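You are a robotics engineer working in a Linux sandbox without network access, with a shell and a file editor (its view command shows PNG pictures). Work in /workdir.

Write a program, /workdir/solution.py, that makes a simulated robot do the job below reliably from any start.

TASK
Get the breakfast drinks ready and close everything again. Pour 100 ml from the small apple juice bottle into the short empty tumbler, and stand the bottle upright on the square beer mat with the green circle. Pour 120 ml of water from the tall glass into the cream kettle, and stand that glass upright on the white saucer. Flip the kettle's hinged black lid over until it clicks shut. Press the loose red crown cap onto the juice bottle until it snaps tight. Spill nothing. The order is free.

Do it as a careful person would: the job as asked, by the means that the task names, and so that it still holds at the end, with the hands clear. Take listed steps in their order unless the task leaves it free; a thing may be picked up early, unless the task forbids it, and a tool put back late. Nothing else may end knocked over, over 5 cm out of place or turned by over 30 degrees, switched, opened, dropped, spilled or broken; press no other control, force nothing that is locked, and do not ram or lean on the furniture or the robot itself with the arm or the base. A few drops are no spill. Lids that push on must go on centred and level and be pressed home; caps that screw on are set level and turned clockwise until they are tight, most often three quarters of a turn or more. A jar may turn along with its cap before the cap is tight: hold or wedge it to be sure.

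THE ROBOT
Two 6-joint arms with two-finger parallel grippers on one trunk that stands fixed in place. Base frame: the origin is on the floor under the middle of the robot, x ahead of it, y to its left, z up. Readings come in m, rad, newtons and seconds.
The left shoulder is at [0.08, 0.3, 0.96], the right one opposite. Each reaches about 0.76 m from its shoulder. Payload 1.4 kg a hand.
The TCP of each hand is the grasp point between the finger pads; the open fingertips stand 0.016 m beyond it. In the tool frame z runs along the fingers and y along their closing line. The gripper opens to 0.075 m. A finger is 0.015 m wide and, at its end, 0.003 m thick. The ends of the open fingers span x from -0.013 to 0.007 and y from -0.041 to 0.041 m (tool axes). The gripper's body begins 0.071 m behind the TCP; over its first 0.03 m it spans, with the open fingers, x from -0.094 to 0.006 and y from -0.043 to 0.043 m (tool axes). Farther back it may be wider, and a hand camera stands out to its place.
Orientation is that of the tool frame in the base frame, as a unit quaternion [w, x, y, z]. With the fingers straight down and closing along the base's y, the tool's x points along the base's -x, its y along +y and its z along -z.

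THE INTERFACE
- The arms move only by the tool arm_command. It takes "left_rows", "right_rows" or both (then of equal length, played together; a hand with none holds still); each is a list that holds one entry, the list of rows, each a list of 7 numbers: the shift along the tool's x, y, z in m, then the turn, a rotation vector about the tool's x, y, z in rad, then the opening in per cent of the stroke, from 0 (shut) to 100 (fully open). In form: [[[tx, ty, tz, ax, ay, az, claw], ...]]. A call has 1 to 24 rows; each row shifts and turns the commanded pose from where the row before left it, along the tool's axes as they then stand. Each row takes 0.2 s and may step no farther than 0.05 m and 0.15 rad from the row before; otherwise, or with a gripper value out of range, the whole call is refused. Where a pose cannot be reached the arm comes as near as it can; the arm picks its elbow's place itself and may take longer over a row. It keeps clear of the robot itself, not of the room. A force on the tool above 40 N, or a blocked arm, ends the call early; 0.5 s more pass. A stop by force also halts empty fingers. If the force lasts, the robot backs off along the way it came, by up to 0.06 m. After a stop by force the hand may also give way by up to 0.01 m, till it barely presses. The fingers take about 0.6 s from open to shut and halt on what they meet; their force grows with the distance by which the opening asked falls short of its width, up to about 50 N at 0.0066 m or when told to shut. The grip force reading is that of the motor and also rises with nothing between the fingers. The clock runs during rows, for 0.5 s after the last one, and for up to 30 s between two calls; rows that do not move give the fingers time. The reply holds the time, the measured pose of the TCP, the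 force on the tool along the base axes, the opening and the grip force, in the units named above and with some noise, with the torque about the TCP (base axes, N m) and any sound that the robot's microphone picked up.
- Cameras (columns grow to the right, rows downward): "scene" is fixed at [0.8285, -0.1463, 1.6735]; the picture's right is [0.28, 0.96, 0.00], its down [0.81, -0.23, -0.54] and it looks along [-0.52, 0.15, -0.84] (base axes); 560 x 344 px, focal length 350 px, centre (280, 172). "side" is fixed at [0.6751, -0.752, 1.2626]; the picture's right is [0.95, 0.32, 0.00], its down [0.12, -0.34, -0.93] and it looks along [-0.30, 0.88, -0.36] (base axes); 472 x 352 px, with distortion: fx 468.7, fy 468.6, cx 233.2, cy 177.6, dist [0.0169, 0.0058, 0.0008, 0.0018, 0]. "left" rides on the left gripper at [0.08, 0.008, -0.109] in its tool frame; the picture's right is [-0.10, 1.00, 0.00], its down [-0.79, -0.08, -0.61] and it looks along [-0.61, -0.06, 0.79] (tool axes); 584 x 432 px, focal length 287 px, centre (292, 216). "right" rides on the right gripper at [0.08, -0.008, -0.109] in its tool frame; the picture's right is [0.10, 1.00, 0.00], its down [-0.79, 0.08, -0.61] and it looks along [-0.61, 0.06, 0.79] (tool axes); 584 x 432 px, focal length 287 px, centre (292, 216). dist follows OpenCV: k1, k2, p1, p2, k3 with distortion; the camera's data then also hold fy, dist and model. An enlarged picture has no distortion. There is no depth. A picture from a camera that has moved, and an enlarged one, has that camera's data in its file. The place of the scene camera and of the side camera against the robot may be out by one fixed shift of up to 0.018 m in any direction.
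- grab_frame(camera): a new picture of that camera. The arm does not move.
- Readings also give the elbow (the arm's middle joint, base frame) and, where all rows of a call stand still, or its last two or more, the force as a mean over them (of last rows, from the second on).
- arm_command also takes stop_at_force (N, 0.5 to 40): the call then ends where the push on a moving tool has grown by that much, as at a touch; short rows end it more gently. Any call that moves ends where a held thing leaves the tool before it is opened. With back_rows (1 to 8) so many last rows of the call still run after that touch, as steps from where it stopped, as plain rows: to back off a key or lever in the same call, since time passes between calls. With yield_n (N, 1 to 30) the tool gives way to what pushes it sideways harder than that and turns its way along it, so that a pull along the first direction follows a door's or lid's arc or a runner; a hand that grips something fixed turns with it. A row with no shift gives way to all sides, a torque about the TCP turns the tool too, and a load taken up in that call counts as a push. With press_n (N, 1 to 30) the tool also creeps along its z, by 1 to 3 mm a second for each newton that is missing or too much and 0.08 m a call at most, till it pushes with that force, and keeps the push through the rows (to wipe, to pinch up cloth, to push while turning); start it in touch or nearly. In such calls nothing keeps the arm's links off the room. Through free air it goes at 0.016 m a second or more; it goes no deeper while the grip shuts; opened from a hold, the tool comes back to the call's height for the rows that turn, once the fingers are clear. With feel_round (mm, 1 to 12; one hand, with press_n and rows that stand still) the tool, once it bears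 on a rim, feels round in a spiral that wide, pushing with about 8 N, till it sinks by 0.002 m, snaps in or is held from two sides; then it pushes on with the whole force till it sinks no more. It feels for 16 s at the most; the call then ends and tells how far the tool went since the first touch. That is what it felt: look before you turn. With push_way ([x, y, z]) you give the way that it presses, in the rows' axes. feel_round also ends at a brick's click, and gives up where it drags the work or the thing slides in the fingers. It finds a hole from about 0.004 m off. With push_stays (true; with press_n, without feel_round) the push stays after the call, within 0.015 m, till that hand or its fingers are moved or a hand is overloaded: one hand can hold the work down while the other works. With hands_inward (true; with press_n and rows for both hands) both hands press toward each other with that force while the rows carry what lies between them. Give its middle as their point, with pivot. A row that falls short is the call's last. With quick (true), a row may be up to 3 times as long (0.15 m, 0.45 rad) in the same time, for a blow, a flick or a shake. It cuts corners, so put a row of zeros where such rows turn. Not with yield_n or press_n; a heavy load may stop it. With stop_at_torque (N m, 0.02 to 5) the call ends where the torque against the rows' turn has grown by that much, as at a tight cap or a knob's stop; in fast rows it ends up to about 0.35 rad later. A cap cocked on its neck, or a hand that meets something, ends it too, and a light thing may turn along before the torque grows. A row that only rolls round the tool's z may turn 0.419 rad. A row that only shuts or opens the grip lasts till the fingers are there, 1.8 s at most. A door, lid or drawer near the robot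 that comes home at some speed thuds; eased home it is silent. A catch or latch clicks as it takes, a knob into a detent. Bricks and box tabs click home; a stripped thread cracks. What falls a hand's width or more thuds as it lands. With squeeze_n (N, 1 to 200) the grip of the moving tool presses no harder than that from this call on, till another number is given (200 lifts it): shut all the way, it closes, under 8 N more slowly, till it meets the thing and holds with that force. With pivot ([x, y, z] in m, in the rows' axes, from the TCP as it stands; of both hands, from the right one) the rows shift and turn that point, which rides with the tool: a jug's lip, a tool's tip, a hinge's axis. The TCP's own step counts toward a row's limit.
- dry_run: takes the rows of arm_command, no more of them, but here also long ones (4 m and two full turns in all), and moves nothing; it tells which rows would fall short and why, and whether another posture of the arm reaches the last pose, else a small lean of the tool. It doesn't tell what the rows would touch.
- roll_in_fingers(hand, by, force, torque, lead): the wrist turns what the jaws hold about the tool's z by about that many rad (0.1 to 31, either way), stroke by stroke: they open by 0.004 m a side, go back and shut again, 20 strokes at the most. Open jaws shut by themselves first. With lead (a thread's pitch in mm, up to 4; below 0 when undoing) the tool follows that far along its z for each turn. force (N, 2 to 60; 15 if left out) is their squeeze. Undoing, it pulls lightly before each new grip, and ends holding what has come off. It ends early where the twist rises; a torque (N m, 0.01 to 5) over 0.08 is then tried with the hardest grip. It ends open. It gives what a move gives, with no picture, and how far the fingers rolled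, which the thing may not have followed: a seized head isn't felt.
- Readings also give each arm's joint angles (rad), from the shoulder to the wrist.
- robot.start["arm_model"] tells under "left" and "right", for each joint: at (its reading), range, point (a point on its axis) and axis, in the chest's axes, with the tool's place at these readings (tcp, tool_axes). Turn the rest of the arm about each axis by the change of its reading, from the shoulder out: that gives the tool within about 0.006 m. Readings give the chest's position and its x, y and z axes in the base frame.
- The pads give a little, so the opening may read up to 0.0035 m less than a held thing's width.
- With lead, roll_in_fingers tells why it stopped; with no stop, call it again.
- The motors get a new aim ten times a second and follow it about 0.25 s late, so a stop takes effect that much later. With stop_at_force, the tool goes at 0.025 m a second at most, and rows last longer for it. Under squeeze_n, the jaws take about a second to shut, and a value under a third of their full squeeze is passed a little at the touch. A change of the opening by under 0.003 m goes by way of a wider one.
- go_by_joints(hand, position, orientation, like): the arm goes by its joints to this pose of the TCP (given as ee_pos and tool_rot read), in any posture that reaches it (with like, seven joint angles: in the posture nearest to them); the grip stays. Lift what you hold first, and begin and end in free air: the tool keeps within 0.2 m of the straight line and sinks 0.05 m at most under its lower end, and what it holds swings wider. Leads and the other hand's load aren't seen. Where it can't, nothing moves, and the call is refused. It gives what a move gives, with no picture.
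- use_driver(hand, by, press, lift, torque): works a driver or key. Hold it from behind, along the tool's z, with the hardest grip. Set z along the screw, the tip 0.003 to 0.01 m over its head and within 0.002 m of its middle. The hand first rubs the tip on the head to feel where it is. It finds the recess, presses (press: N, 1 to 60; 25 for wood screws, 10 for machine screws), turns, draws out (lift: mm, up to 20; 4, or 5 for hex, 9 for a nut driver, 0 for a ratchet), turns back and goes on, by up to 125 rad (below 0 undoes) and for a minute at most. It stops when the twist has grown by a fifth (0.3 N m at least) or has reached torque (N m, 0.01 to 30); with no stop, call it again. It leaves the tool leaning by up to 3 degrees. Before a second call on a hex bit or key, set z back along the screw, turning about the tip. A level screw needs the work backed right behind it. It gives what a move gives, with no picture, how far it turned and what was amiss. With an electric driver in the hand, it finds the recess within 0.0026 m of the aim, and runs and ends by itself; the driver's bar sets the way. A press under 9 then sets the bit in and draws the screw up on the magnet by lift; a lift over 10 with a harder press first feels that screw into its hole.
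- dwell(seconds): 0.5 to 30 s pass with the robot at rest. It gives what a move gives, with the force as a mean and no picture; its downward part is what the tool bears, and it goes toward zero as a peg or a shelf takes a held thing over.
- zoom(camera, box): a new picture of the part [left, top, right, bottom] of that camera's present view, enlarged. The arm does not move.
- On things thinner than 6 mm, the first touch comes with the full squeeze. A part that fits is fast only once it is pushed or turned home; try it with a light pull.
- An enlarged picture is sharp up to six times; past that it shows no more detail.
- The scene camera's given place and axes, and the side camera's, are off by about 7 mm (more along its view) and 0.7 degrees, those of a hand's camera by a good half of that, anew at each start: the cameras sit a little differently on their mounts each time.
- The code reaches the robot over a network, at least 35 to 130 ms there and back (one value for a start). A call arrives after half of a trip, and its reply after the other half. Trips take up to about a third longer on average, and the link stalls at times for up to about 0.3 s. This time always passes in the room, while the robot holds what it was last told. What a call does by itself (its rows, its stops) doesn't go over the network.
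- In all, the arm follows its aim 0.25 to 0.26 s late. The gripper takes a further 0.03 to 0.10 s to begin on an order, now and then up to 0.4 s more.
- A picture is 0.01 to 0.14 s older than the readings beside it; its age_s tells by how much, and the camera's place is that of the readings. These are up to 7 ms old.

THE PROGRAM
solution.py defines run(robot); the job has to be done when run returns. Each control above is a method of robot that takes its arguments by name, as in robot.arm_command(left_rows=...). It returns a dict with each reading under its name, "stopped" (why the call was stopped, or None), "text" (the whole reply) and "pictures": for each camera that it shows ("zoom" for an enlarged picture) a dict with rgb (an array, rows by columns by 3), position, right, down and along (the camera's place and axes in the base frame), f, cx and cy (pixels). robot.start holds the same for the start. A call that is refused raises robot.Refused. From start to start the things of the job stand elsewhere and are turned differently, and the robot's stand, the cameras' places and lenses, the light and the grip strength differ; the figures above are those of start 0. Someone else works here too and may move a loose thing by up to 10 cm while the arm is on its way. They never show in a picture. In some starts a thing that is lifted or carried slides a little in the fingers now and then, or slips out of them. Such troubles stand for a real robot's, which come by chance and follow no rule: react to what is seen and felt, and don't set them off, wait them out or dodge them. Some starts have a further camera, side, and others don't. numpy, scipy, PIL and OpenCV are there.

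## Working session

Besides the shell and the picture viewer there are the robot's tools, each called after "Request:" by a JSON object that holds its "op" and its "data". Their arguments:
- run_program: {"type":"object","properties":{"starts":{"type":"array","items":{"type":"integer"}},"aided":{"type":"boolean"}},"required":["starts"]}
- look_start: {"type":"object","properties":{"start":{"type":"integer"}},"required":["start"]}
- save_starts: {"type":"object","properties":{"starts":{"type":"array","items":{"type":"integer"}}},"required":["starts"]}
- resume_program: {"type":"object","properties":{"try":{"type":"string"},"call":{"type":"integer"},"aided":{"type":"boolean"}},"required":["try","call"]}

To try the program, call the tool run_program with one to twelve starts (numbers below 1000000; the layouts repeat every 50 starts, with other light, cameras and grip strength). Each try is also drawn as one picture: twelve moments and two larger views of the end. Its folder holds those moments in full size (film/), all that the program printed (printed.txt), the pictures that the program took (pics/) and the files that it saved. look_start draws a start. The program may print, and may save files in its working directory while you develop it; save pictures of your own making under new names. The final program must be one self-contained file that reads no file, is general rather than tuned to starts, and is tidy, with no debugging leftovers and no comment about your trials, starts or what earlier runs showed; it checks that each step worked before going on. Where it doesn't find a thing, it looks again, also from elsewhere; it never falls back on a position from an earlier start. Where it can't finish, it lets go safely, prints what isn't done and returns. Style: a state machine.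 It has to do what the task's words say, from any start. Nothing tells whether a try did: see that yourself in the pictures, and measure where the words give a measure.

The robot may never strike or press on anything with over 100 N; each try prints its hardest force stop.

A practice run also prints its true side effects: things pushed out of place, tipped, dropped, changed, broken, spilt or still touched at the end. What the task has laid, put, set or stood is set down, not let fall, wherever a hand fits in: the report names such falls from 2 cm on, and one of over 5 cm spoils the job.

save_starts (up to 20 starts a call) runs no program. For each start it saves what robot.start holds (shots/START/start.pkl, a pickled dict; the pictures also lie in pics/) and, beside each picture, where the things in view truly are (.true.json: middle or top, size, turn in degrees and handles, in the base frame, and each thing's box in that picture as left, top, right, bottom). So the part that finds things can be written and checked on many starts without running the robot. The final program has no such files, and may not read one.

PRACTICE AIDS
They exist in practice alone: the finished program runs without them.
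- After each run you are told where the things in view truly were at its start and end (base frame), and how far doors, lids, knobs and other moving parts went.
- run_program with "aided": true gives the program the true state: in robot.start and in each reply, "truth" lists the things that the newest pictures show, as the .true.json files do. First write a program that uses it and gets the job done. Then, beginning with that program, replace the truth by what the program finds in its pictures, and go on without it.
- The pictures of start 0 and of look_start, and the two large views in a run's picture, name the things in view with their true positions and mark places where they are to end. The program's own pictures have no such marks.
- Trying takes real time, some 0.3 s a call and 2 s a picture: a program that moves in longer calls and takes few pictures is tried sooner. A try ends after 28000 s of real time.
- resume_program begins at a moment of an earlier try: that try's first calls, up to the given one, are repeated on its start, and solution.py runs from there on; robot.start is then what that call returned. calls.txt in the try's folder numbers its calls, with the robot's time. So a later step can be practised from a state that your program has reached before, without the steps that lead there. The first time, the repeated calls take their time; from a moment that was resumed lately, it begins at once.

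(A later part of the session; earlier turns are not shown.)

```bash
cd /workdir; cat src/c_planning.py src/d_arm.py
```

```text
# ---------------------------------------------------------------------------------------------------------------
# Planning: every choice of a pose or a path is the one with the most room to things, robot and joint limits.
# ---------------------------------------------------------------------------------------------------------------

AMPLE, TIGHT, LEAST_MERIT = 0.035, 0.006, -0.02
GRIP_DEPTH = 0.005
APPROACH = 0.085
HOVER = 0.06
DROOP = 0.045
CLUTTER_HEIGHT = 0.15
ROBOT_POSTS = [[-0.05, 0, 0.035, 0, 2, 0], [0.06, 0.3, 0.05, 0, 0.99, 0], [0.06, -0.3, 0.05, 0, 0.99, 0]]
GRIPS = {"bottle": [(15, 0.084), (21, 0.082), (27, 0.084), (32, 0.088)],
         "glass": [(20, 0.08), (27, 0.08), (10, 0.11), (15, 0.095), (25, 0.095), (35, 0.1), (45, 0.11)]}
CAP_PITCHES = rad([0, 12, 20])
CAP_OPENING = 0.05


def balls_in_hand(name, grip):
    """The balls of a vessel in the tool frame; grip is the vessel's pose in that frame."""
    balls = VESSELS[name].balls()
    return np.column_stack([apply(grip, balls[:, :3]), balls[:, 3]])


def post_distance(centres, radii, posts):
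    posts = np.asarray(posts, np.float32)
    centres = centres.astype(np.float32)[..., None, :]
    out = np.hypot(centres[..., 0] - posts[:, 0], centres[..., 1] - posts[:, 1]) - posts[:, 2]
    over = np.maximum(posts[:, 3] - centres[..., 2], centres[..., 2] - posts[:, 4])
    distance = np.hypot(np.maximum(out, 0), np.maximum(over, 0)) + np.minimum(np.maximum(out, over), 0) - posts[:, 5]
    return (distance.min(-1) - radii).min(-1)


class Space:
    """What one arm has to keep clear of. The table beyond x = far counts as cluttered."""

    def __init__(self, chain, posts, far):
        self.chain, self.posts, self.far = chain, ROBOT_POSTS + posts, far

    def room(self, tools, balls, load=NO_BALLS, resting=False, reaching_down=0):
        """Least distance for each tool pose. A resting load and the first few balls may touch the table."""
        joints, slack = self.chain.solve(tools.reshape(-1, 4, 4))
        room = np.minimum(slack * 0.2, 0.1)
        on_tool = np.vstack([balls, load])
        reachable = np.flatnonzero(slack > 0)
        for part in np.array_split(reachable, len(reachable) // 300 + 1):
            centres, radii = self.chain.balls(joints[part], on_tool)
            x, y, z = np.moveaxis(centres, -1, 0)
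            floor = z - TABLE_Z
            floor[:, :reaching_down] = 1
            if resting:
                floor[:, len(balls):len(on_tool)] = 1
            crossbar = np.hypot(np.maximum(x - 0.15, 0), np.maximum(z - 0.865, 0))
            clutter = np.maximum(np.minimum(self.far - x, 0.65 - np.abs(y)), z - TABLE_Z - CLUTTER_HEIGHT)
            fixed = (np.minimum.reduce([floor + 0.008, crossbar, clutter + 0.01]) - radii).min(-1)
            shoulder, elbow, _, _ = self.chain.links(joints[part])
            along = unit(elbow - shoulder)[:, None]
            offset = centres[:, :len(on_tool)] - shoulder[:, None]
            offset -= along * np.clip((offset * along).sum(-1, keepdims=True), 0, UPPER_ARM)
            own = (np.linalg.norm(offset, axis=-1) - on_tool[:, 3]).min(-1) - 0.045
            room[part] = np.minimum.reduce([room[part], fixed, own, post_distance(centres, radii, self.posts)])
        return room.reshape(tools.shape[:-2])

    def route(self, start, goal, balls, load=NO_BALLS):
        """The poses of a short, free path, or None. With a load the tool goes straight and turns about the vertical."""
        rng, level = np.random.default_rng(0), len(load) > 0
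        ends = self.room(np.array([start, goal]), balls, load)

        def poses_of(corners):
            if level:
                return densify(corners, 0.015, 0.1)
            joints = self.chain.joints(np.array(corners))
            counts = (np.abs(np.diff(joints, axis=0)) @ [30, 30, 25, 15, 12, 8]).astype(int) + 2
            return self.chain.tool(np.vstack([np.linspace(a, b, n) for a, b, n in zip(joints, joints[1:], counts)]))

        def shortfall(poses):
            wanted = np.full(len(poses), 0.03)
            for end, room in zip((start, goal), ends):
                distance, angle = gap_between(poses, end)
                wanted = np.minimum(wanted, room - 0.003 + 0.15 * (distance + 0.1 * angle))
            if np.abs(np.diff(self.chain.joints(poses), axis=0)).max(initial=0) > 0.6:
                return 1.0
            return (wanted - self.room(poses, balls, load)).max()

        def raised(frame, height):
            return shifted(frame, UP * max(0, height - frame[2, 3]))

        heights = max(start[2, 3], goal[2, 3]) + np.array([0, 0.04, 0.08, 0.13, 0.19])
        paths = [[start, goal]] + [[start, raised(start, h), raised(goal, h), goal] for h in heights]
        middles = blend(start, goal, rng.uniform(0.1, 0.9, 800))
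        turns = rng.normal(0, 0.45, (800, 3)) * (UP if level else 1)
        middles = pose(middles[:, :3, 3] + rng.normal([-0.03, 0, 0.06], [0.1, 0.1, 0.07], (800, 3)),
                       rot(turns) @ middles[:, :3, :3])
        for middle in middles[self.room(middles, balls, load) > 0.03][:90]:
            first, last = (raised(end, min(middle[2, 3], end[2, 3] + rng.uniform(-0.1, 0.25))) for end in (start, goal))
            paths.append([start, first, middle, last, goal])
        paths.sort(key=lambda path: np.dot([1, 0.1], np.sum(gap_between(np.array(path[:-1]), np.array(path[1:])), 1)))
        best, least = None, 0.018
        for poses in (poses_of(path) for path in paths if self.chain.solve(np.array(path[1:-1] or [goal]))[1].min() > 0):
            lack = shortfall(poses)
            if lack <= 0:
                return poses
            if lack < least:
                best, least = poses, lack
        return best


def worth(room):
    """What a clearance is worth: no more once it is ample, and much less once it is tight."""
    return np.minimum(room, AMPLE) + 3 * np.minimum(room - TIGHT, 0)


def search(merit_of, low, high, count):
    """The best parameters between two bounds, by sampling and narrowing in; also their merit."""
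    rng = np.random.default_rng(0)
    low, high = np.array(low, float), np.array(high, float)
    samples = rng.uniform(low, high, (count, len(low)))
    for spread in (0.08, 0.04, 0.02):
        best = samples[np.argsort(-merit_of(samples))[:12]]
        samples = np.vstack([best, np.repeat(best, 20, 0) + rng.normal(0, spread, (240, len(low))) * (high - low)])
        samples = np.clip(samples, low, high)
    merits = merit_of(samples)
    return samples[merits.argmax()], merits.max()


def side_grip(pitch, height):
    """A vessel's pose in the tool frame when it is gripped from the side at this height."""
    axes = tool_axes(0, pitch)
    return np.linalg.inv(pose(UP * height + GRIP_DEPTH * axes[:, 2], axes))


def top_grip(pitch):
    """The cap's pose in the tool frame when it is gripped from above, with the fingertips on the table."""
    return pose([-0.003, 0, FINGER_END - 0.0015], rot_about(1, np.pi + pitch))


def standing_tools(place, grip, yaws):
    """Tool poses that hold a thing upright at a place."""
    return pose(place, rot_about(2, yaws)) @ np.linalg.inv(grip)


def plan_stand(space, name, place, grip):
    """The best tool pose at a standing vessel, the shift to where the open hand is clear of it, and the merit."""
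    vessel = VESSELS[name]
    yaws, slopes = (grid.ravel() for grid in np.meshgrid(rad(np.arange(-130, 131, 5.0)), [0.3, 0.8, 1.6, 4.0]))
    tools = standing_tools(place, grip, yaws)
    over_top = place[2] + vessel.height + 0.045 - tools[:, 2, 3]
    aways = (UP * slopes[:, None] - heading(yaws)) * np.minimum(APPROACH, over_top / slopes)[:, None]
    outward = shifted(tools[:, None], np.linspace(0, 1, 5)[:, None] * aways[:, None])
    upward = shifted(tools[:, None], np.array([0, HOVER / 2, HOVER])[:, None] * UP)
    room = np.minimum.reduce([
        space.room(outward, hand_balls()).min(1),
        space.room(upward, hand_balls(2 * vessel.radius), balls_in_hand(name, grip), resting=True).min(1),
        post_distance(apply(outward, BODY_BALLS[:, :3]), BODY_BALLS[:, 3], posts_of(name, pose(place), None)).min(1) + 0.012])
    merit = worth(room) - 0.003 * np.abs(space.chain.joints(tools)[:, 4]) - 0.001 * np.abs(slopes - 0.8)
    best = merit.argmax()
    return tools[best], aways[best], merit[best]


def plan_cap(space, place, grip):
    """The best tool pose that holds the cap level at a place; also its merit."""
    tools = standing_tools(place, grip, rad(np.arange(-180, 180, 5.0)))
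    room = space.room(shifted(tools[:, None], np.array([0, 0.025, 0.05])[:, None] * UP), hand_balls(CAP_OPENING), reaching_down=6)
    merit = np.minimum(room.min(1), AMPLE) - 0.003 * np.abs(space.chain.joints(tools)[:, 5])
    return tools[merit.argmax()], merit.max()


def plan_capping(table):
    """The merit, the hand and the grip that serve best to take the cap and set it on; upright fingers are preferred."""
    mouth, options = table.place("bottle") + VESSELS["bottle"].height * UP, []
    for hand in SIDE:
        for pitch in CAP_PITCHES:
            grip = top_grip(pitch)
            merit = min(plan_cap(table.space(hand, ["cap"]), table.place("cap"), grip)[1],
                        plan_cap(table.space(hand, ["cap", "bottle"]), mouth, grip)[1])
            options.append((merit - 0.05 * pitch, (merit, hand, grip)))
    return max(options, key=lambda option: option[0])[1]


class Pour:
    """Poses of a vessel that tilts toward a receiver, with its lip over the receiver once it is ready to flow.

    way: the direction of the tilt; turn: the hand's yaw from it; gap: the lip's height over the rim; aside: how far
    the stream falls beside the middle; unwind: how far the hand yaws back as the vessel comes upright.
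    """

    LOWERING = rad(12)

    def __init__(self, drink, place, choice, merit=None):
        self.drink, self.place, self.choice, self.merit = drink, place, choice, merit
        self.vessel, self.receiver = VESSELS[drink.vessel], VESSELS[drink.receiver]
        self.way, self.turn, self.gap, self.aside, self.unwind = np.moveaxis(choice, -1, 0)

    def vessel_pose(self, tilt):
        toward, across, ready = heading(self.way), heading(self.way + np.pi / 2), self.drink.ready_tilt

        def axes_at(angle, spin):
            return rot(across * np.asarray(angle)[..., None]) @ rot_about(2, self.way + self.turn + spin)

        flowing = np.maximum(tilt, ready)
        lip = self.vessel.mouth * heading(-self.turn) + self.vessel.height * UP
        over = self.receiver.height + self.gap + 0.03 * np.maximum(1 / np.tan(flowing), 0)
        short = self.drink.throw * np.sqrt(2 * self.gap / 9.81)
        aim = self.place - short[..., None] * toward + self.aside[..., None] * across + over[..., None] * UP
        foot = aim - (axes_at(flowing, 0) @ lip[..., None])[..., 0]
        lift = np.asarray(np.interp(tilt, [0, ready - self.LOWERING, ready], [0.05, 0.025, 0]))
        return pose(foot + lift[..., None] * UP, axes_at(tilt, self.unwind * np.clip(1 - tilt / ready, 0, 1)))


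def stream_room(drink, grip, turns):
    """How far the hand keeps from the stream, for each of its turns from the direction of the tilt."""
    vessel = VESSELS[drink.vessel]
    balls, lips = hand_balls(2 * vessel.radius), vessel.mouth * heading(-turns) + vessel.height * UP
    axes = rot_about(1, drink.most_tilt - rad(8)) @ rot_about(2, turns)
    ahead, aside, above = np.moveaxis((apply(np.linalg.inv(grip), balls[:, :3]) - lips[:, None]) @ np.swapaxes(axes, 1, 2), -1, 0)
    distances = np.linalg.norm([np.minimum(ahead - 0.012, 0), aside, np.maximum(above, 0)], axis=0) - balls[:, 3]
    return distances.min(-1) - 0.45 * vessel.mouth


def plan_pour(space, drink, place, grip, former=None):
    """The best way to pour from a held vessel into the receiver at a place, or the former way while that is as good."""
    ready, most = drink.ready_tilt, drink.most_tilt
    tilts = np.array([0, ready - Pour.LOWERING, 0, ready / 3, 2 * ready / 3, ready, (ready + most) / 2, most])
    drooping = np.arange(len(tilts)) < 2
    balls, load = hand_balls(2 * VESSELS[drink.vessel].radius), balls_in_hand(drink.vessel, grip)
    leeway = 0.8 * (VESSELS[drink.receiver].bores[-1] - 0.028)

    def merit_of(choices):
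        tools = Pour(drink, place, choices[:, None]).vessel_pose(tilts) @ np.linalg.inv(grip)
        joints, slack = space.chain.solve(tools[:, 2:])
        good = (slack.min(1) > 0) & (np.abs(np.diff(joints, axis=1)).max((1, 2)) < 1.2)
        room = np.full(len(choices), -0.2)
        room[good] = (space.room(shifted(tools[good], -DROOP * drooping[:, None] * UP), balls, load) + 0.02 * drooping).min(1)
        _, turn, gap, aside, unwind = choices.T
        return (worth(np.minimum(room, 0.022)) + 0.017 + np.minimum(stream_room(drink, grip, turn) - 0.009, 0)
                - 0.12 * (gap - 0.02) - 0.15 * np.abs(aside) - 0.025 * np.abs(np.cos(turn))
                - 0.003 * np.abs(joints[:, -1, 4]) - 0.003 * np.abs(unwind))

    if former and merit_of(former.choice[None])[0] > min(former.merit - 0.002, 0.015):
        return Pour(drink, place, former.choice, former.merit)
    return Pour(drink, place, *search(merit_of, [-np.pi, rad(-130), 0.015, -leeway, -0.8], [np.pi, rad(130), 0.18, leeway, 0.8], 4000))


def plan_transfer(table, drink):
    """The merit, the hand and the side grip that serve best to take, pour and set down a vessel."""
    name, options = drink.vessel, []
    places = [table.place(name), table.seat(drink.stand)]
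    for hand in SIDE:
        free = table.space(hand, [name])
        for pitch, height in GRIPS[name]:
            grip = side_grip(rad(pitch), height)
            ends = [plan_stand(table.space(hand, [name] + table.under(place)), name, place, grip)[2] for place in places]
            options.append((ends, hand, grip, free))
    best = (-np.inf, None, None)
    for ends, hand, grip, free in sorted(options, key=lambda option: -min(option[0])):
        if 0.8 * min(ends) + 0.2 * AMPLE > best[0] + 0.002:
            merits = ends + [plan_pour(free, drink, table.place(drink.receiver), grip).merit]
            best = max(best, (0.8 * min(merits) + 0.2 * np.mean(merits), hand, grip), key=lambda option: option[0])
    return best


def lid_stroke(kettle, choice, angles):
    """Tool poses whose shut fingertips lie on the lid's top at these angles.

    choice: the touched spot (from the hinge, to the side), the tool's yaw and pitch at first and at last, its roll.
    """
    reach, aside, yaw, pitch, last_yaw, last_pitch, roll = np.moveaxis(choice, -1, 0)
    done = np.clip(1 - angles / LID_OPEN, 0, 1)
    axes = tool_axes(yaw + done * (last_yaw - yaw), pitch + done * (last_pitch - pitch), roll)
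    lid, spot = lid_frame(kettle, angles), np.stack([-reach, aside, 0 * reach + LID_TOP + 0.004], -1)
    return lid @ pose(spot, np.swapaxes(lid[..., :3, :3], -1, -2) @ axes) @ pose([0.003, 0, 0.004 - FINGER_END])


def plan_lid(space, kettle):
    """The best stroke that folds the lid shut, in a space without the lid; also its merit."""
    angles = np.r_[LID_BEHIND, np.linspace(LID_OPEN, 0, 5)]
    to_lid = np.linalg.inv(lid_frame(kettle, np.minimum(angles, LID_OPEN)))
    balls = hand_balls(0)[4:]
    lid = [[-LID_MIDDLE, 0, LID_RADIUS, LID_TOP - LID_THICKNESS, LID_TOP, 0], [*LID_KNOB[:2], 0.013, 0, 0.028, 0]]

    def merit_of(choices):
        tools = lid_stroke(kettle, choices[:, None], angles)
        joints, slack = space.chain.solve(tools)
        good = (slack.min(1) > 0) & (np.abs(np.diff(joints, axis=1)).max((1, 2)) < 0.7)
        room = np.full(len(choices), -0.2)
        from_lid = post_distance(apply(to_lid @ tools[good], balls[:, :3]), balls[:, 3], lid)
        room[good] = np.minimum(space.room(tools[good], balls) + 0.01, from_lid + 0.012).min(1)
        reach, aside, yaw, pitch, last_yaw, last_pitch, roll = choices.T
        on_lid = np.minimum(LID_RADIUS - np.hypot(reach - LID_MIDDLE, aside), np.hypot(reach + LID_KNOB[0], aside) - 0.008)
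        return (np.minimum(room, AMPLE) + 2 * np.minimum(on_lid - 0.018, 0) + 0.2 * reach + 0.006 * np.sin(last_pitch)
                - 0.004 * (np.abs(last_yaw - yaw) + np.abs(last_pitch - pitch)) - 0.001 * np.abs(roll))

    return search(merit_of, [0.055, -0.036, -1.9, -0.1, -1.9, 0.3, -1.9], [0.095, 0.036, 1.9, 1.5, 1.9, 1.5, 1.9], 5000)


def plan_lookout(space, camera, balls, points, blockers, former):
    """A tool pose from which the hand's camera sees the points well and otherwise than from the former places."""
    middle = points.mean(0)

    def cameras_of(choices):
        way, rise, distance, roll = choices.T
        axes = tool_axes(way, rise, roll)
        return pose(middle - distance[:, None] * axes[..., 2], axes @ rot_about(0, -0.35))

    def merit_of(choices):
        cameras = cameras_of(choices)
        room = space.room(cameras @ np.linalg.inv(camera), balls)
        eyes = cameras[room > 0, :3, 3]
        rays, to_balls = points - eyes[:, None], blockers[:, :3] - eyes[:, None]
        ahead = unit(rays) @ np.swapaxes(to_balls, 1, 2)
        crossed = (to_balls ** 2).sum(-1)[:, None] - ahead ** 2 < blockers[:, 3] ** 2
        hidden = np.ones(len(choices))
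        hidden[room > 0] = (crossed & (ahead > 0) & (ahead < np.linalg.norm(rays, axis=-1)[..., None])).any(-1).mean(-1)
        way, rise, distance, roll = choices.T
        glare = np.clip(np.cos(way) * np.cos(rise) - 0.35, 0, 1)
        repeated = sum(np.exp(-np.linalg.norm(cameras[:, :3, 3] - place, axis=-1) / 0.15) for place in former)
        return 60 * np.minimum(room - AMPLE, 0) - 2 * hidden - glare - repeated - 0.7 * np.abs(rise - 0.8) - 0.5 * distance

    choice, merit = search(merit_of, [-np.pi, 0.45, 0.25, -np.pi], [np.pi, 1.35, 0.75, np.pi], 8000)
    return cameras_of(choice[None])[0] @ np.linalg.inv(camera), merit


# ---------------------------------------------------------------------------------------------------------------
# Driving an arm. Its joints are springs with friction, so each command leads the goal by the sag that the load will
# cause and by the drag of each joint that has to move.
# ---------------------------------------------------------------------------------------------------------------

SAG = 1 / np.array([80.0, 80.0, 80.0, 10.0, 10.0, 10.0])
FLEX = np.array([0.001, 0.001, 0.001, 0.006, 0.012, 0.012])
DRAG = rad([0.17, 0.5, 0.27, 0.2, 0.27, 0.24])
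ROW_TIME, ROW_STEP, ROW_TURN, MOST_ROWS = 0.2, 0.048, 0.145, 24
NARROWING = 0.005
PARKED = {"left": rad([48, -27, 110, 70, -4, 7]), "right": rad([-48, -27, 110, 70, 4, -7])}


class Trouble(Exception):
    """A step cannot go on as planned."""


class Arm:
    """goal and tool: where the tool should be and where it truly is; aim and reading: the same as the robot has them."""

    def __init__(self, robot, hand):
        self.robot, self.hand = robot, hand
        self.chain = self.nominal = Chain(hand)
        self.opening, self.trim, self.drag, self.sense = STROKE, np.zeros(6), DRAG, np.zeros(6)
        self.held = self.grip = self.first_grip = self.first_width = self.way_out = None
        self.weight, self.slipped, self.heard = 0.0, False, ""
        self.take(robot.start)
        self.goal = self.aim = self.reading

    def take(self, reply):
        w, x, y, z = reply[self.hand + "_tool_rot"]
        self.reading = pose(reply[self.hand + "_ee_pos"], Rotation.from_quat([x, y, z, w]).as_matrix())
        self.motors, self.width = self.nominal.joints(self.reading), reply[self.hand + "_width"]
        self.posture = list(reply[self.hand + "_joint angles"])
        self.heard += " ".join(line for line in reply["text"].splitlines() if "heard" in line)
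        if self.held and self.width < self.first_width - NARROWING:
            self.report_slip()

    def hold(self, name, grip):
        self.held, self.grip, self.first_grip, self.first_width, self.slipped = name, grip, grip, self.width, False

    def report_slip(self):
        if not self.slipped:
            self.slipped = True
            raise Trouble(f"the {self.held} slipped in the fingers")

    @property
    def load_point(self):
        return apply(self.grip, [0.065 * UP])[0] if self.held in VESSELS else np.array([0, 0, FINGER_END])

    @property
    def joints(self):
        return self.motors - self.weight * FLEX * self.chain.lever_arms(self.motors, self.load_point)

    @property
    def tool(self):
        return self.chain.tool(self.joints)

    @property
    def parked(self):
        return np.abs(self.chain.joints(self.goal) - PARKED[self.hand]).max() < 0.01

    @property
    def borne(self):
        """The weight that the hand truly bears, by how far the joints hang under their aim."""
        give = SAG * self.chain.lever_arms(self.joints, self.load_point)
        return (self.nominal.joints(self.aim) - self.drag * self.sense - self.motors) @ give / (give @ give)

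    def use(self, chain):
        self.goal, self.chain = chain.tool(self.chain.joints(self.goal)), chain

    def balls(self):
        return hand_balls(max(self.width, self.opening))

    def load(self):
        return balls_in_hand(self.held, self.grip) if self.held in VESSELS else NO_BALLS

    def body(self, load):
        """Balls in the base frame that cover the arm as it stands."""
        return np.column_stack(self.chain.balls(self.joints, np.vstack([hand_balls(self.width), load])))

    def aims_for(self, goals, weights):
        joints = self.chain.joints(goals)
        lead = self.trim + np.reshape(weights, (-1, 1)) * self.chain.lever_arms(joints, self.load_point) * (SAG + FLEX)
        for row, move in zip(lead, np.diff(joints, axis=0, prepend=self.chain.joints(self.goal)[None])):
            self.sense = np.clip(self.sense + move / 0.0005, -1, 1)
            row += self.drag * self.sense
        self.goal, self.weight = goals[-1], weights[-1]
        return self.nominal.tool(np.clip(joints + lead, JOINT_LOW, JOINT_HIGH))

    def send(self, aims):
        """Rows to these aims. The robot may take the sag under a load for a block; then it is given its aim again."""
        aims, at, blocks = densify(np.concatenate([[self.aim], aims]), ROW_STEP, ROW_TURN), 0, 0
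        while at < len(aims) - 1:
            part = aims[at:at + MOST_ROWS + 1]
            steps = np.linalg.inv(part[:-1]) @ part[1:]
            claw = np.full(len(steps), 100 * self.opening / STROKE)
            rows = np.column_stack([steps[:, :3, 3], rotvec(steps[:, :3, :3]), claw])
            reply = self.robot.arm_command(**{self.hand + "_rows": [rows.tolist()]})
            blocked = re.search(r"row (\d+).*blocked", reply["stopped"] or "")
            at += int(blocked[1]) if blocked else len(rows)
            self.aim = aims[at]
            self.take(reply)
            if blocked and self.weight > 0 and blocks < 2:
                blocks += 1
                self.go_to(self.aim)
            elif reply["stopped"]:
                self.goal, self.aim = self.tool, self.reading
                self.hop(self.goal)
                raise Trouble(reply["stopped"])

    def go_to(self, aim):
        x, y, z, w = Rotation.from_matrix(aim[:3, :3]).as_quat().tolist()
        reply = self.robot.go_by_joints(hand=self.hand, position=aim[:3, 3].tolist(), orientation=[w, x, y, z], like=self.posture)
        self.aim = aim
        self.take(reply)

    def hop(self, goal, weight=None):
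        """A short move that gives the robot its aim outright, where rows only tell how the aim changes."""
        aims = self.aims_for(goal[None], [self.weight if weight is None else weight])
        try:
            self.go_to(aims[0])
        except self.robot.Refused:
            self.send(aims)

    def relax(self):
        """Stays where it is, with no load."""
        self.weight = 0.0
        self.reset_trim()
        self.hop(self.tool)

    def follow(self, path, speed=0.2, spin=0.6, weight=None):
        """Goes smoothly from the present goal through the poses, while the load changes to the given weight."""
        path = np.concatenate([[self.goal], path])
        first, last = self.weight, self.weight if weight is None else weight
        distance, angle = gap_between(path[:-1], path[1:])
        marks = np.r_[0, np.cumsum(np.maximum(distance / speed, angle / spin) / ROW_TIME + 1e-6)]
        marks *= max(1, abs(last - first) / marks[-1])
        calls = int(np.ceil(marks[-1] / 21))
        length = marks[-1] / calls
        count = int(np.ceil(length)) + (2 if length > 1.5 else 0)
        ease = np.minimum(1, np.minimum(np.arange(1, count + 1), np.arange(count, 0, -1)) / 3)
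        for call in range(calls):
            done = length * (call + np.cumsum(ease) / ease.sum())
            at = np.interp(done, marks, np.arange(len(path)))
            index = np.minimum(at.astype(int), len(path) - 2)
            self.send(self.aims_for(blend(path[index], path[index + 1], at - index), first + (last - first) * done / marks[-1]))

    def swing_to(self, joints):
        self.follow(self.chain.tool(np.linspace(self.chain.joints(self.goal), joints, 20)[1:]), spin=0.68)

    def rebase(self):
        """Takes the present pose as the goal, and learns from the miss how far each joint has to be led."""
        miss = self.chain.joints(self.goal) - self.joints
        lead = self.trim + self.drag * self.sense + miss
        self.drag = np.clip(self.drag + miss * self.sense / 2, DRAG / 4, DRAG)
        self.trim, self.goal = lead - self.drag * self.sense, self.tool

    def reset_trim(self):
        self.trim, self.drag = np.zeros(6), DRAG

    def settle(self, within=0.002, tries=3):
        goal = self.goal
        for _ in range(tries):
            distance, angle = gap_between(goal, self.tool)
            if distance < within and angle < 0.01:
                break
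            self.rebase()
            self.hop(goal)

    def rest(self, seconds=0.5):
        self.take(self.robot.dwell(seconds=seconds))

    def open_to(self, opening):
        self.opening = opening
        self.send([self.aim] * 4)
```

```bash
cd /workdir; cat src/h_job.py
```

```text
# ---------------------------------------------------------------------------------------------------------------
# The job, as a state machine: each state does one step, checks it and returns the next state.
# ---------------------------------------------------------------------------------------------------------------

SHORTFALL, OFF_CENTRE = 5.5, 0.012
MOST_PULSES, MOST_TROUBLES = 6, 6
PRESSES = (2, 4, 6, 8, 10, 12, 14, 16)
CAP_NUDGES = (0.0, 0.0, 0.001, -0.001)
NEEDS = {"bottle": "survey", "glass": "survey", "cap": "bottle", "lid": "glass"}


@dataclass
class Drink:
    """One pour of the job. It is made in pulses, which do not dribble, with a look at the level after each.

    A pulse begins by run_up under the tilt at which the flow sets in, but at ready_tilt at least; it takes rising_rows to
    reach its peak and stays there for holding_rows. throw is the speed at which the stream leaves the lip.
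    """

    vessel: str
    receiver: str
    stand: str
    amount: float
    first_pulse: float
    ready_tilt: float
    most_tilt: float
    run_up: float
    rising_rows: int
    holding_rows: int
    throw: float
    content: float = None
    poured: float = 0.0
    pulses: int = 0
    peak: float = None
    tilt_error: float = 0.0

    @property
    def unmeasured(self):
        return self.peak is not None

    @property
    def wanting(self):
        return self.amount - self.poured > SHORTFALL and self.pulses < MOST_PULSES

    @property
    def weight(self):
        return EMPTY_WEIGHTS[self.vessel] + 0.0098 * (self.content - self.poured)

    @property
    def start_tilt(self):
        return max(self.ready_tilt, VESSELS[self.vessel].onset(self.content - self.poured) - self.tilt_error - self.run_up)

    def tilts(self, peak, step=1.0):
        """The tilt through a pulse, after each step of so many rows."""
        marks = np.cumsum([0, self.rising_rows, self.holding_rows, 5])
        return np.interp(np.arange(step, marks[-1] + step / 2, step), marks, [self.start_tilt, peak, peak, self.ready_tilt - Pour.LOWERING])

    def outflow(self, peak, error):
        """The millilitres that have run out at the end of each row of a pulse."""
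        return VESSELS[self.vessel].poured(self.content - self.poured, self.tilts(peak, 0.25) + error, ROW_TIME / 4)[3::4]

    def next_peak(self):
        wanted = (self.amount if self.pulses else self.first_pulse) - self.poured
        peaks = np.linspace(self.start_tilt, self.most_tilt, 30)
        return np.interp(wanted, [self.outflow(peak, self.tilt_error)[-1] for peak in peaks], peaks)

    def learn(self, poured):
        """Takes in what a look showed to have been poured in all, and the error of the tilt that explains it."""
        errors = self.tilt_error + rad(np.linspace(-3, 3, 13))
        error = np.interp(poured - self.poured, [self.outflow(self.peak, error)[-1] for error in errors], errors)
        self.tilt_error += (error - self.tilt_error) * (0.8 if self.pulses == 1 else 0.35)
        self.poured, self.peak = poured, None


class Job:
    def __init__(self, robot):
        self.arms = {hand: Arm(robot, hand) for hand in SIDE}
        self.table = Table(robot, self.arms)
        self.drinks = {
            "bottle": Drink("bottle", "tumbler", "mat", amount=100, first_pulse=72, ready_tilt=rad(69), most_tilt=rad(96),
                            run_up=rad(20), rising_rows=4, holding_rows=12, throw=0.18),
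            "glass": Drink("glass", "kettle", "saucer", amount=120, first_pulse=90, ready_tilt=rad(54), most_tilt=rad(85),
                           run_up=rad(8), rising_rows=12, holding_rows=6, throw=0.08)}
        self.to_do, self.part, self.troubles = ["survey", "bottle", "cap", "glass", "lid"], "survey", Counter()
        self.arm, self.presses = self.arms["left"], 0
        self.drink = self.pour = self.source = self.mouth = None

    def run(self):
        state = self.withdraw
        while state:
            say('STATE', state.__name__, self.part, 't', LAST.get('time'))
            try:
                state = state()
            except (Trouble, ValueError, self.table.robot.Refused) as trouble:
                say('TROUBLE', repr(trouble), __import__('traceback').format_exc() if isinstance(trouble, ValueError) else '')
                print(f"Trouble with the {self.part}: {trouble}")
                self.troubles[self.part] += 1
                state = self.recover if self.troubles[self.part] <= MOST_TROUBLES + 2 else self.finish

    def done(self):
        """Ticks off the present part. Once a drink has been closed, its vessel is to be looked at a last time."""
        self.to_do.remove(self.part)
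        if NEEDS.get(self.part) in self.drinks:
            self.to_do.append(NEEDS[self.part])
        return self.clear_hands

    def withdraw(self):
        for arm in self.arms.values():
            arm.opening = 0.0
            arm.follow([shifted(arm.goal, [-0.08, 0, 0.1]), arm.chain.tool(PARKED[arm.hand])])
            arm.hop(arm.goal)
        return self.survey

    def survey(self):
        self.table.survey(rad(3) * (self.troubles["survey"] % 3))
        for name, drink in self.drinks.items():
            drink.content = self.table.gauge(name, (drink.amount, np.inf), lookouts=2)
            if drink.content is None:
                raise Trouble(f"the level in the {name} is not to be seen")
        self.order_parts()
        return self.done()

    def order_parts(self):
        """Begins with the drink after which both have more room."""
        table, merits = self.table, {}
        things = dict(table.things)
        for first, second in (("bottle", "glass"), ("glass", "bottle")):
            merit = plan_transfer(table, self.drinks[first])[0]
            table.things[first] = pose(table.seat(self.drinks[first].stand))
            table.lid_angle = 0.0 if first == "glass" else LID_OPEN
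            both = [merit, plan_transfer(table, self.drinks[second])[0]]
            say('   order', first, mm(both))
            merits[first] = min(both) + 0.2 * sum(both)
            table.things, table.lid_angle = dict(things), LID_OPEN
        if merits["glass"] > merits["bottle"]:
            self.to_do = ["survey", "glass", "lid", "bottle", "cap"]

    def clear_hands(self):
        for arm in self.arms.values():
            way_out, arm.way_out = arm.way_out, None
            if way_out is not None:
                arm.follow([shifted(arm.goal, way_out)], speed=0.07)
        for arm in self.arms.values():
            self.table.park(arm)
        return self.choose

    def choose(self):
        """Takes the next part that can be done; one that keeps giving trouble waits for the others."""
        parts = [part for part in self.to_do if NEEDS.get(part) not in self.to_do and self.troubles[part] < MOST_TROUBLES]
        if not parts:
            return self.finish
        self.part = min(parts, key=lambda part: self.troubles[part] // 3)
        return {"survey": self.survey, "cap": self.take_cap, "lid": self.shut_lid}.get(self.part, self.check_drink)

    def reach_for(self, name, tool, away, opening):
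        """Brings the open hand nearly to a grip on a thing, looking at it before and after. Tells whether it is still there."""
        arm, table = self.arm, self.table
        arm.opening = opening
        table.travel(arm, shifted(tool, away))
        arm.settle(0.003, 1)
        if table.confirm(name):
            return False
        arm.way_out = away
        arm.follow([shifted(tool, 0.15 * away)], speed=0.07)
        arm.settle()
        return not table.confirm(name)

    def grasp(self, name, grip):
        """Shuts the fingers on a standing thing, which that brings into the middle between them."""
        arm, opening = self.arm, self.arm.opening
        arm.open_to(0.0)
        say('   grasp', name, 'width', arm.width, 'tool err', mm(arm.tool[:3, 3] - arm.goal[:3, 3]))
        if abs(arm.width - GRIP_WIDTHS[name]) > 0.005:
            arm.open_to(opening)
            self.table.doubted.add(name)
            raise Trouble(f"the fingers did not close on the {name}")
        self.source = self.table.things.pop(name)[:3, 3]
        grip = np.linalg.inv(arm.tool) @ pose(self.source, rot_about(2, bearing((arm.tool @ grip)[:3, 0])))
        grip[1, 3] = -grip[1, 2] * (0.08 if name in VESSELS else 0.0)
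        arm.hold(name, grip)

    def set_down(self, place):
        """Lowers what the hand holds onto a place till that bears it, and lets go."""
        arm = self.arm
        tool = standing_tools(place, arm.grip, bearing((arm.goal @ arm.grip)[:3, 0]))
        for height in (0.04, 0.025, 0.01):
            arm.hop(shifted(tool, height * UP))
        if arm.borne > 0.7 * arm.weight:
            arm.settle(0.003)
        for share in (0.6, 0.5, 0.0):
            arm.hop(shifted(tool, -0.002 * UP), share * arm.weight)
        say('   down: tool err', mm(arm.tool[:3, 3] - tool[:3, 3]), 'true err', true_error(arm.held, arm.tool @ arm.grip, True))
        self.let_go(place[2])

    def let_go(self, height):
        arm, name = self.arm, self.arm.held
        self.table.note(name, pose([*(arm.tool @ arm.grip)[:2, 3], height]))
        arm.held = None
        arm.open_to(STROKE if name in VESSELS else CAP_OPENING)
        arm.relax()

    def check_drink(self):
        """A drink is done when enough has been poured and its vessel stands in the middle of its stand."""
        table = self.table
        drink = self.drink = self.drinks[self.part]
        table.review([drink.vessel])
        if drink.unmeasured:
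            self.measure(lookouts=3)
        if drink.unmeasured:
            raise Trouble("the level is not to be seen")
        off_centre = np.linalg.norm((table.place(drink.vessel) - table.place(drink.stand))[:2])
        say('   standing off by', mm([off_centre]), 'true', true_error(drink.vessel, table.things[drink.stand]))
        return self.take_vessel if drink.wanting or off_centre > OFF_CENTRE else self.done()

    def take_vessel(self):
        table, drink, name = self.table, self.drink, self.part
        if drink.wanting:
            table.confirm(drink.receiver)
        merit, hand, grip = plan_transfer(table, drink)
        say('   plan', name, hand, mm([merit]), mm(np.linalg.inv(grip)[:3, 3]), 'pitch %.0f' % np.degrees(np.arcsin(-grip[2, 2])))
        if merit < LEAST_MERIT:
            raise Trouble(f"no room to handle the {name}")
        self.arm, self.pour = self.arms[hand], None
        tool, away, _ = plan_stand(table.space(hand, [name] + table.under(table.place(name))), name, table.place(name), grip)
        if not self.reach_for(name, tool, away, STROKE):
            return self.clear_hands
        self.arm.follow([tool], speed=0.03)
        self.arm.settle()
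        self.grasp(name, grip)
        return self.lift_vessel

    def lift_vessel(self):
        arm, weight, standing = self.arm, self.drink.weight, self.arm.goal
        arm.reset_trim()
        arm.hop(standing, weight / 2)
        for height in (0.005, 0.02, 0.04, HOVER):
            arm.hop(shifted(standing, height * UP), weight)
            say('      lift', height, 'borne %.1f of %.1f' % (arm.borne, weight), 'tool err', mm(arm.tool[:3, 3] - arm.goal[:3, 3]), 'true err', true_error(arm.held, arm.tool @ arm.grip, True))
            if arm.borne < weight / 2:
                arm.report_slip()
        self.table.check_grip(arm)
        arm.way_out = None
        return self.carry_to_receiver if self.drink.wanting else self.carry_to_stand

    def pouring_tools(self, tilts):
        return self.pour.vessel_pose(np.asarray(tilts, float)) @ np.linalg.inv(self.arm.grip)

    def tilt_between(self, first, last):
        self.arm.follow(self.pouring_tools(np.linspace(first, last, 12)), speed=0.1, spin=0.4)

    def carry_to_receiver(self):
        arm, table, drink = self.arm, self.table, self.drink
        table.review()
        self.pour = plan_pour(table.space(arm.hand), drink, table.place(drink.receiver), arm.grip, self.pour)
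        say('   pour plan', mm([self.pour.merit]), 'way/turn', np.degrees([self.pour.way, self.pour.turn]).round(), mm([self.pour.gap, self.pour.aside]))
        if self.pour.merit < 2 * LEAST_MERIT:
            raise Trouble(f"no room to pour into the {drink.receiver}")
        table.travel(arm, self.pouring_tools([0])[0])
        return self.pour_pulse

    def pour_pulse(self):
        arm, table, drink = self.arm, self.table, self.drink
        raised = drink.ready_tilt - Pour.LOWERING
        if table.confirm(drink.receiver):
            return self.carry_to_receiver
        self.tilt_between(0, raised)
        try:
            if not table.confirm(drink.receiver, needed=False):
                self.tip(raised)
        finally:
            self.tilt_between(raised, 0)
        former_grip = arm.grip
        table.check_grip(arm)
        if drink.unmeasured:
            drink.peak = np.arccos((self.pour.vessel_pose(drink.peak) @ np.linalg.inv(former_grip) @ arm.grip)[2, 2])
            self.measure(lookouts=0)
        return self.carry_to_stand if drink.unmeasured or not drink.wanting else self.carry_to_receiver

    def tip(self, raised):
        arm, drink = self.arm, self.drink
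        for tool in self.pouring_tools(np.linspace(raised, drink.start_tilt, round((drink.start_tilt - raised) / rad(4)) + 1)[1:]):
            arm.hop(tool)
        say('   before ready: tool err', mm(arm.tool[:3, 3] - arm.goal[:3, 3]), 'tilt miss %.2f' % np.degrees(np.arccos((arm.tool @ arm.grip)[2, 2]) - drink.start_tilt))
        arm.settle(0.0, 1)
        arm.settle(0.005, 2)
        say('   ready: tool err', mm(arm.tool[:3, 3] - arm.goal[:3, 3]), 'tilt miss %.2f' % np.degrees(np.arccos((arm.tool @ arm.grip)[2, 2]) - drink.start_tilt), 'true err', true_error(drink.vessel, self.table.pose_of(drink.vessel), True))
        drink.peak, drink.pulses = drink.next_peak(), drink.pulses + 1
        outflow = drink.outflow(drink.peak, drink.tilt_error)
        say('   PULSE', drink.vessel, 'start %.1f peak %.2f error %.2f expect %.1f from %.1f' % (np.degrees(drink.start_tilt), np.degrees(drink.peak), np.degrees(drink.tilt_error), outflow[-1], drink.content - drink.poured))
        arm.send(arm.aims_for(self.pouring_tools(drink.tilts(drink.peak)), arm.weight - 0.0098 * outflow))

    def measure(self, lookouts):
        """Reads how much has been poured: juice in the tumbler; water by what is left, as the kettle is opaque."""
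        drink = self.drink
        expected = drink.poured + drink.outflow(drink.peak, drink.tilt_error)[-1]
        span = np.array([max(drink.poured - 10, expected - 55), expected + 55])
        self.arm.rest(1.0)
        if drink.receiver == "tumbler":
            poured = self.table.gauge(drink.receiver, span, lookouts)
        else:
            left = self.table.gauge(drink.vessel, drink.content - span[::-1], lookouts)
            poured = None if left is None else drink.content - left
        if poured is not None:
            drink.learn(poured)
            say('   POURED', drink.vessel, '%.1f (expected %.1f) error now %.2f' % (poured, expected, np.degrees(drink.tilt_error)))

    def hover_over(self, place, least_merit=-np.inf):
        """Carries the vessel to above a place from which the hand can get away."""
        arm, table = self.arm, self.table
        tool, way_out, merit = plan_stand(table.space(arm.hand, table.under(place)), arm.held, place, arm.grip)
        say('   stand plan', mm([merit]))
        if merit < least_merit:
            raise Trouble(f"no room to set the {arm.held} down")
        table.travel(arm, shifted(tool, HOVER * UP))
        arm.way_out = way_out

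    def carry_to_stand(self):
        arm, table, drink = self.arm, self.table, self.drink
        table.review()
        self.hover_over(table.seat(drink.stand), 2 * LEAST_MERIT)
        table.check_grip(arm)
        if drink.unmeasured:
            self.measure(lookouts=2)
        if drink.wanting and not drink.unmeasured:
            return self.carry_to_receiver
        if table.confirm(drink.stand):
            return self.carry_to_stand
        self.set_down(table.seat(drink.stand))
        return self.clear_hands

    def take_cap(self):
        table = self.table
        table.review(["cap", "bottle"])
        merit, hand, grip = plan_capping(table)
        say('   cap plan', hand, mm([merit]), 'pitch %.0f' % np.degrees(np.arccos(-grip[2, 2])))
        if merit < 0:
            raise Trouble("no room to handle the cap")
        arm = self.arm = self.arms[hand]
        tool = plan_cap(table.space(hand, ["cap"]), table.place("cap"), grip)[0]
        if not self.reach_for("cap", tool, 0.05 * UP, CAP_OPENING):
            return self.clear_hands
        tool = shifted(tool, self.centre_on_cap())
        arm.follow([tool], speed=0.03)
        self.grasp("cap", grip)
        self.find_cap_in_hand([0.008, 0.005, 0])
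        arm.follow([shifted(tool, 0.05 * UP)], speed=0.06)
        arm.way_out, self.presses = None, 0
        return self.carry_cap

    def centre_on_cap(self):
        """Moves the open fingers to over where the hand's own camera shows the cap; returns that shift."""
        arm, table = self.arm, self.table
        frame, agreement, _ = table.locate("cap", table.close_views("cap", [arm.hand]), table.place("cap"), (0.012, 0.012))
        shift = frame[:3, 3] - table.place("cap")
        if agreement < 0.5 or np.linalg.norm(shift) < 0.004:
            return np.zeros(3)
        table.note("cap", frame)
        arm.follow([shifted(arm.goal, shift)], speed=0.03)
        arm.settle()
        return shift

    def find_cap_in_hand(self, reach):
        arm, held = self.arm, self.table.pose_of("cap")
        views = self.table.views_round([arm.hand], held[:3, 3], 0.035)
        for view in views:
            view.robot_balls = NO_BALLS
        frame, agreement, _ = fit(views, partial(outline, "cap"), held, [*reach, 0, 0, 0], finest=0.0002)
        say('      cap in hand', dump('cap', views=views, held=held, reach=reach, tool=arm.tool, frame=frame), mm((np.linalg.inv(held) @ frame)[:3, 3]), 'q %.2f' % agreement, 'grip', mm((np.linalg.inv(arm.tool) @ frame)[:3, 3]), 'err', true_error('cap', frame, True))
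        if agreement < 0.4:
            raise Trouble("the cap does not sit well in the fingers")
        arm.grip = np.linalg.inv(arm.tool) @ frame

    def carry_cap(self):
        arm, table = self.arm, self.table
        mouth = table.place("bottle") + VESSELS["bottle"].height * UP
        tool, merit = plan_cap(table.space(arm.hand, ["bottle"]), mouth, arm.grip)
        if merit < 0:
            raise Trouble("no room to set the cap on")
        table.travel(arm, shifted(tool, 0.045 * UP))
        arm.settle()
        if table.confirm("bottle"):
            return self.carry_cap
        self.mouth = mouth
        self.find_cap_in_hand([0, 0.002, 0.005])
        return self.aim_cap

    def aim_cap(self):
        """Brings the cap over the mouth. The hand's camera sees both, so its own errors cancel."""
        arm, table = self.arm, self.table
        for height, reach in ((0.032, 0.01), (0.022, 0.003)):
            self.lower_cap(height)
            views = table.views_round([arm.hand], self.mouth, 0.035)
            cap = np.array([[*table.pose_of("cap")[:3, 3] + CAP_HEIGHT / 2 * UP, CAP_RADIUS + 0.001]])
            frame, agreement, seen = fit(views, mouth_ring, pose(self.mouth), [reach, reach, 0, 0, 0, 0], cap, 0.0002)
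            say('      mouth', dump('mouth', views=views, before=self.mouth, frame=frame, cap=table.pose_of('cap'), tool=arm.tool), mm(frame[:3, 3] - self.mouth), 'q %.2f seen %.2f' % (agreement, seen), 'err', true_error('bottle', frame), 'cap err', true_error('cap', table.pose_of('cap'), True))
            if agreement < 0.45:
                table.doubted.add("bottle")
                raise Trouble("the bottle's mouth is not to be seen")
            self.mouth = frame[:3, 3]
        self.mouth = self.mouth + CAP_NUDGES[self.presses] * table.pose_of("cap")[:3, 0]
        for height in (0.014, 0.009, 0.005):
            self.lower_cap(height)
        for _ in range(4):
            if self.lower_cap(0.003) < 0.0005:
                break
        return self.press_cap

    def lower_cap(self, height):
        """Takes the cap to a height over the mouth; returns how far to the side of it that leaves the cap."""
        arm = self.arm
        arm.rebase()
        arm.follow([shifted(arm.goal, self.mouth + height * UP - self.table.pose_of("cap")[:3, 3])], speed=0.02)
        say('      lower', height, 'model', mm(self.table.pose_of('cap')[:3, 3] - self.mouth), 'true cap-mouth', cap_offset())
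        return np.linalg.norm((self.table.pose_of("cap")[:3, 3] - self.mouth)[:2])

    def press_cap(self):
        """Presses harder and harder till the cap snaps. If it met the mouth at another height than thought, it was aimed
        amiss; then it is pressed only lightly, and aimed anew with that height."""
        arm, table = self.arm, self.table
        arm.heard, arm.way_out = "", 0.04 * UP
        self.lower_cap(-0.006)
        touch = table.pose_of("cap")[:3, 3]
        for force in PRESSES:
            arm.follow([arm.goal], weight=-force)
            moved = table.pose_of("cap")[:3, 3] - touch
            say('      press', force, 'model', mm(moved), 'true cap-mouth', cap_offset())
            amiss = force >= 8 and abs(touch[2] - self.mouth[2]) > 0.0012 and moved[2] > -0.003
            if "snap" in arm.heard or amiss or np.linalg.norm(moved[:2]) > 0.006:
                break
        arm.follow([arm.goal], weight=0.0)
        if "snap" in arm.heard:
            arm.held = None
            arm.open_to(CAP_OPENING)
            arm.relax()
            say('   capped', cap_offset())
            return self.done()
        self.mouth, self.presses = np.r_[self.mouth[:2], touch[2]], self.presses + 1
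        arm.follow([shifted(arm.goal, 0.048 * UP)], speed=0.04)
        if self.presses == len(CAP_NUDGES):
            raise Trouble("the cap does not snap on")
        self.find_cap_in_hand([0.004, 0.002, 0])
        return self.aim_cap

    def shut_lid(self):
        table = self.table
        table.review(["kettle"])
        kettle = table.things["kettle"]
        options = [(*plan_lid(table.space(hand, ["lid"]), kettle), arm) for hand, arm in self.arms.items()]
        choice, merit, arm = max(options, key=lambda option: option[1])
        say('   lid plan', arm.hand, mm([o[1] for o in options]))
        if merit < -0.01:
            raise Trouble("no room to shut the lid")
        self.arm, arm.opening = arm, 0.0
        table.travel(arm, lid_stroke(kettle, choice, LID_BEHIND))
        arm.settle(0.003, 1)
        if table.confirm("kettle"):
            return self.clear_hands
        arm.heard, angle = "", LID_BEHIND
        for lower, force in ((rad(40), 0), (rad(15), 0), (0, 0), (0, 4), (0, 10)):
            arm.follow(lid_stroke(kettle, choice[None], np.linspace(angle, lower, 12)), speed=0.06, weight=-force)
            arm.rest()
            angle = lower
            if "click" in arm.heard:
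                break
        arm.follow([arm.goal], weight=0.0)
        arm.follow(lid_stroke(kettle, choice[None], np.linspace(angle, rad(70), 8)), speed=0.1)
        if "click" not in arm.heard:
            raise Trouble("the lid did not click")
        table.lid_angle = 0.0
        return self.done()

    def recover(self):
        """Lets go safely of whatever is held, so that its part can be tried again."""
        arm, table = self.arm, self.table
        if self.troubles[self.part] > MOST_TROUBLES:
            table.doubted.clear()
        if arm.held and arm.slipped and (arm.width < 0.004 or (arm.held in VESSELS and arm.borne < arm.weight / 2)):
            self.let_go(self.source[2])
        elif arm.held in VESSELS:
            if arm.width < arm.first_width - NARROWING:
                heights, radii = VESSELS[arm.held].outer[:1:-1].T
                slide = np.interp(arm.width / 2 + 0.001, radii, heights) - np.linalg.inv(arm.grip)[2, 3]
                arm.grip = arm.grip @ pose(-slide * UP)
            self.put_back()
        elif arm.held:
            arm.follow([shifted(arm.goal, 0.03 * UP)], speed=0.05, weight=0.0)
            table.travel(arm, shifted(plan_cap(table.space(arm.hand), self.source, arm.grip)[0], 0.05 * UP))
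            arm.way_out = 0.05 * UP
            self.set_down(self.source)
        return self.clear_hands

    def put_back(self):
        """Stands the vessel where it was taken from, or on its stand if there is no way back."""
        place = self.source
        try:
            self.hover_over(place, 2 * LEAST_MERIT)
        except Trouble:
            place = self.table.seat(self.drink.stand)
            self.hover_over(place)
        self.set_down(place)

    def finish(self):
        print("Not done: " + ", ".join(self.to_do) if self.to_do else "All done.")
        for drink in self.drinks.values():
            print(f"Poured {drink.poured:.0f} ml of {drink.amount} ml into the {drink.receiver}.")


def run(robot):
    robot = Rec(robot)
    Job(robot).run()
```

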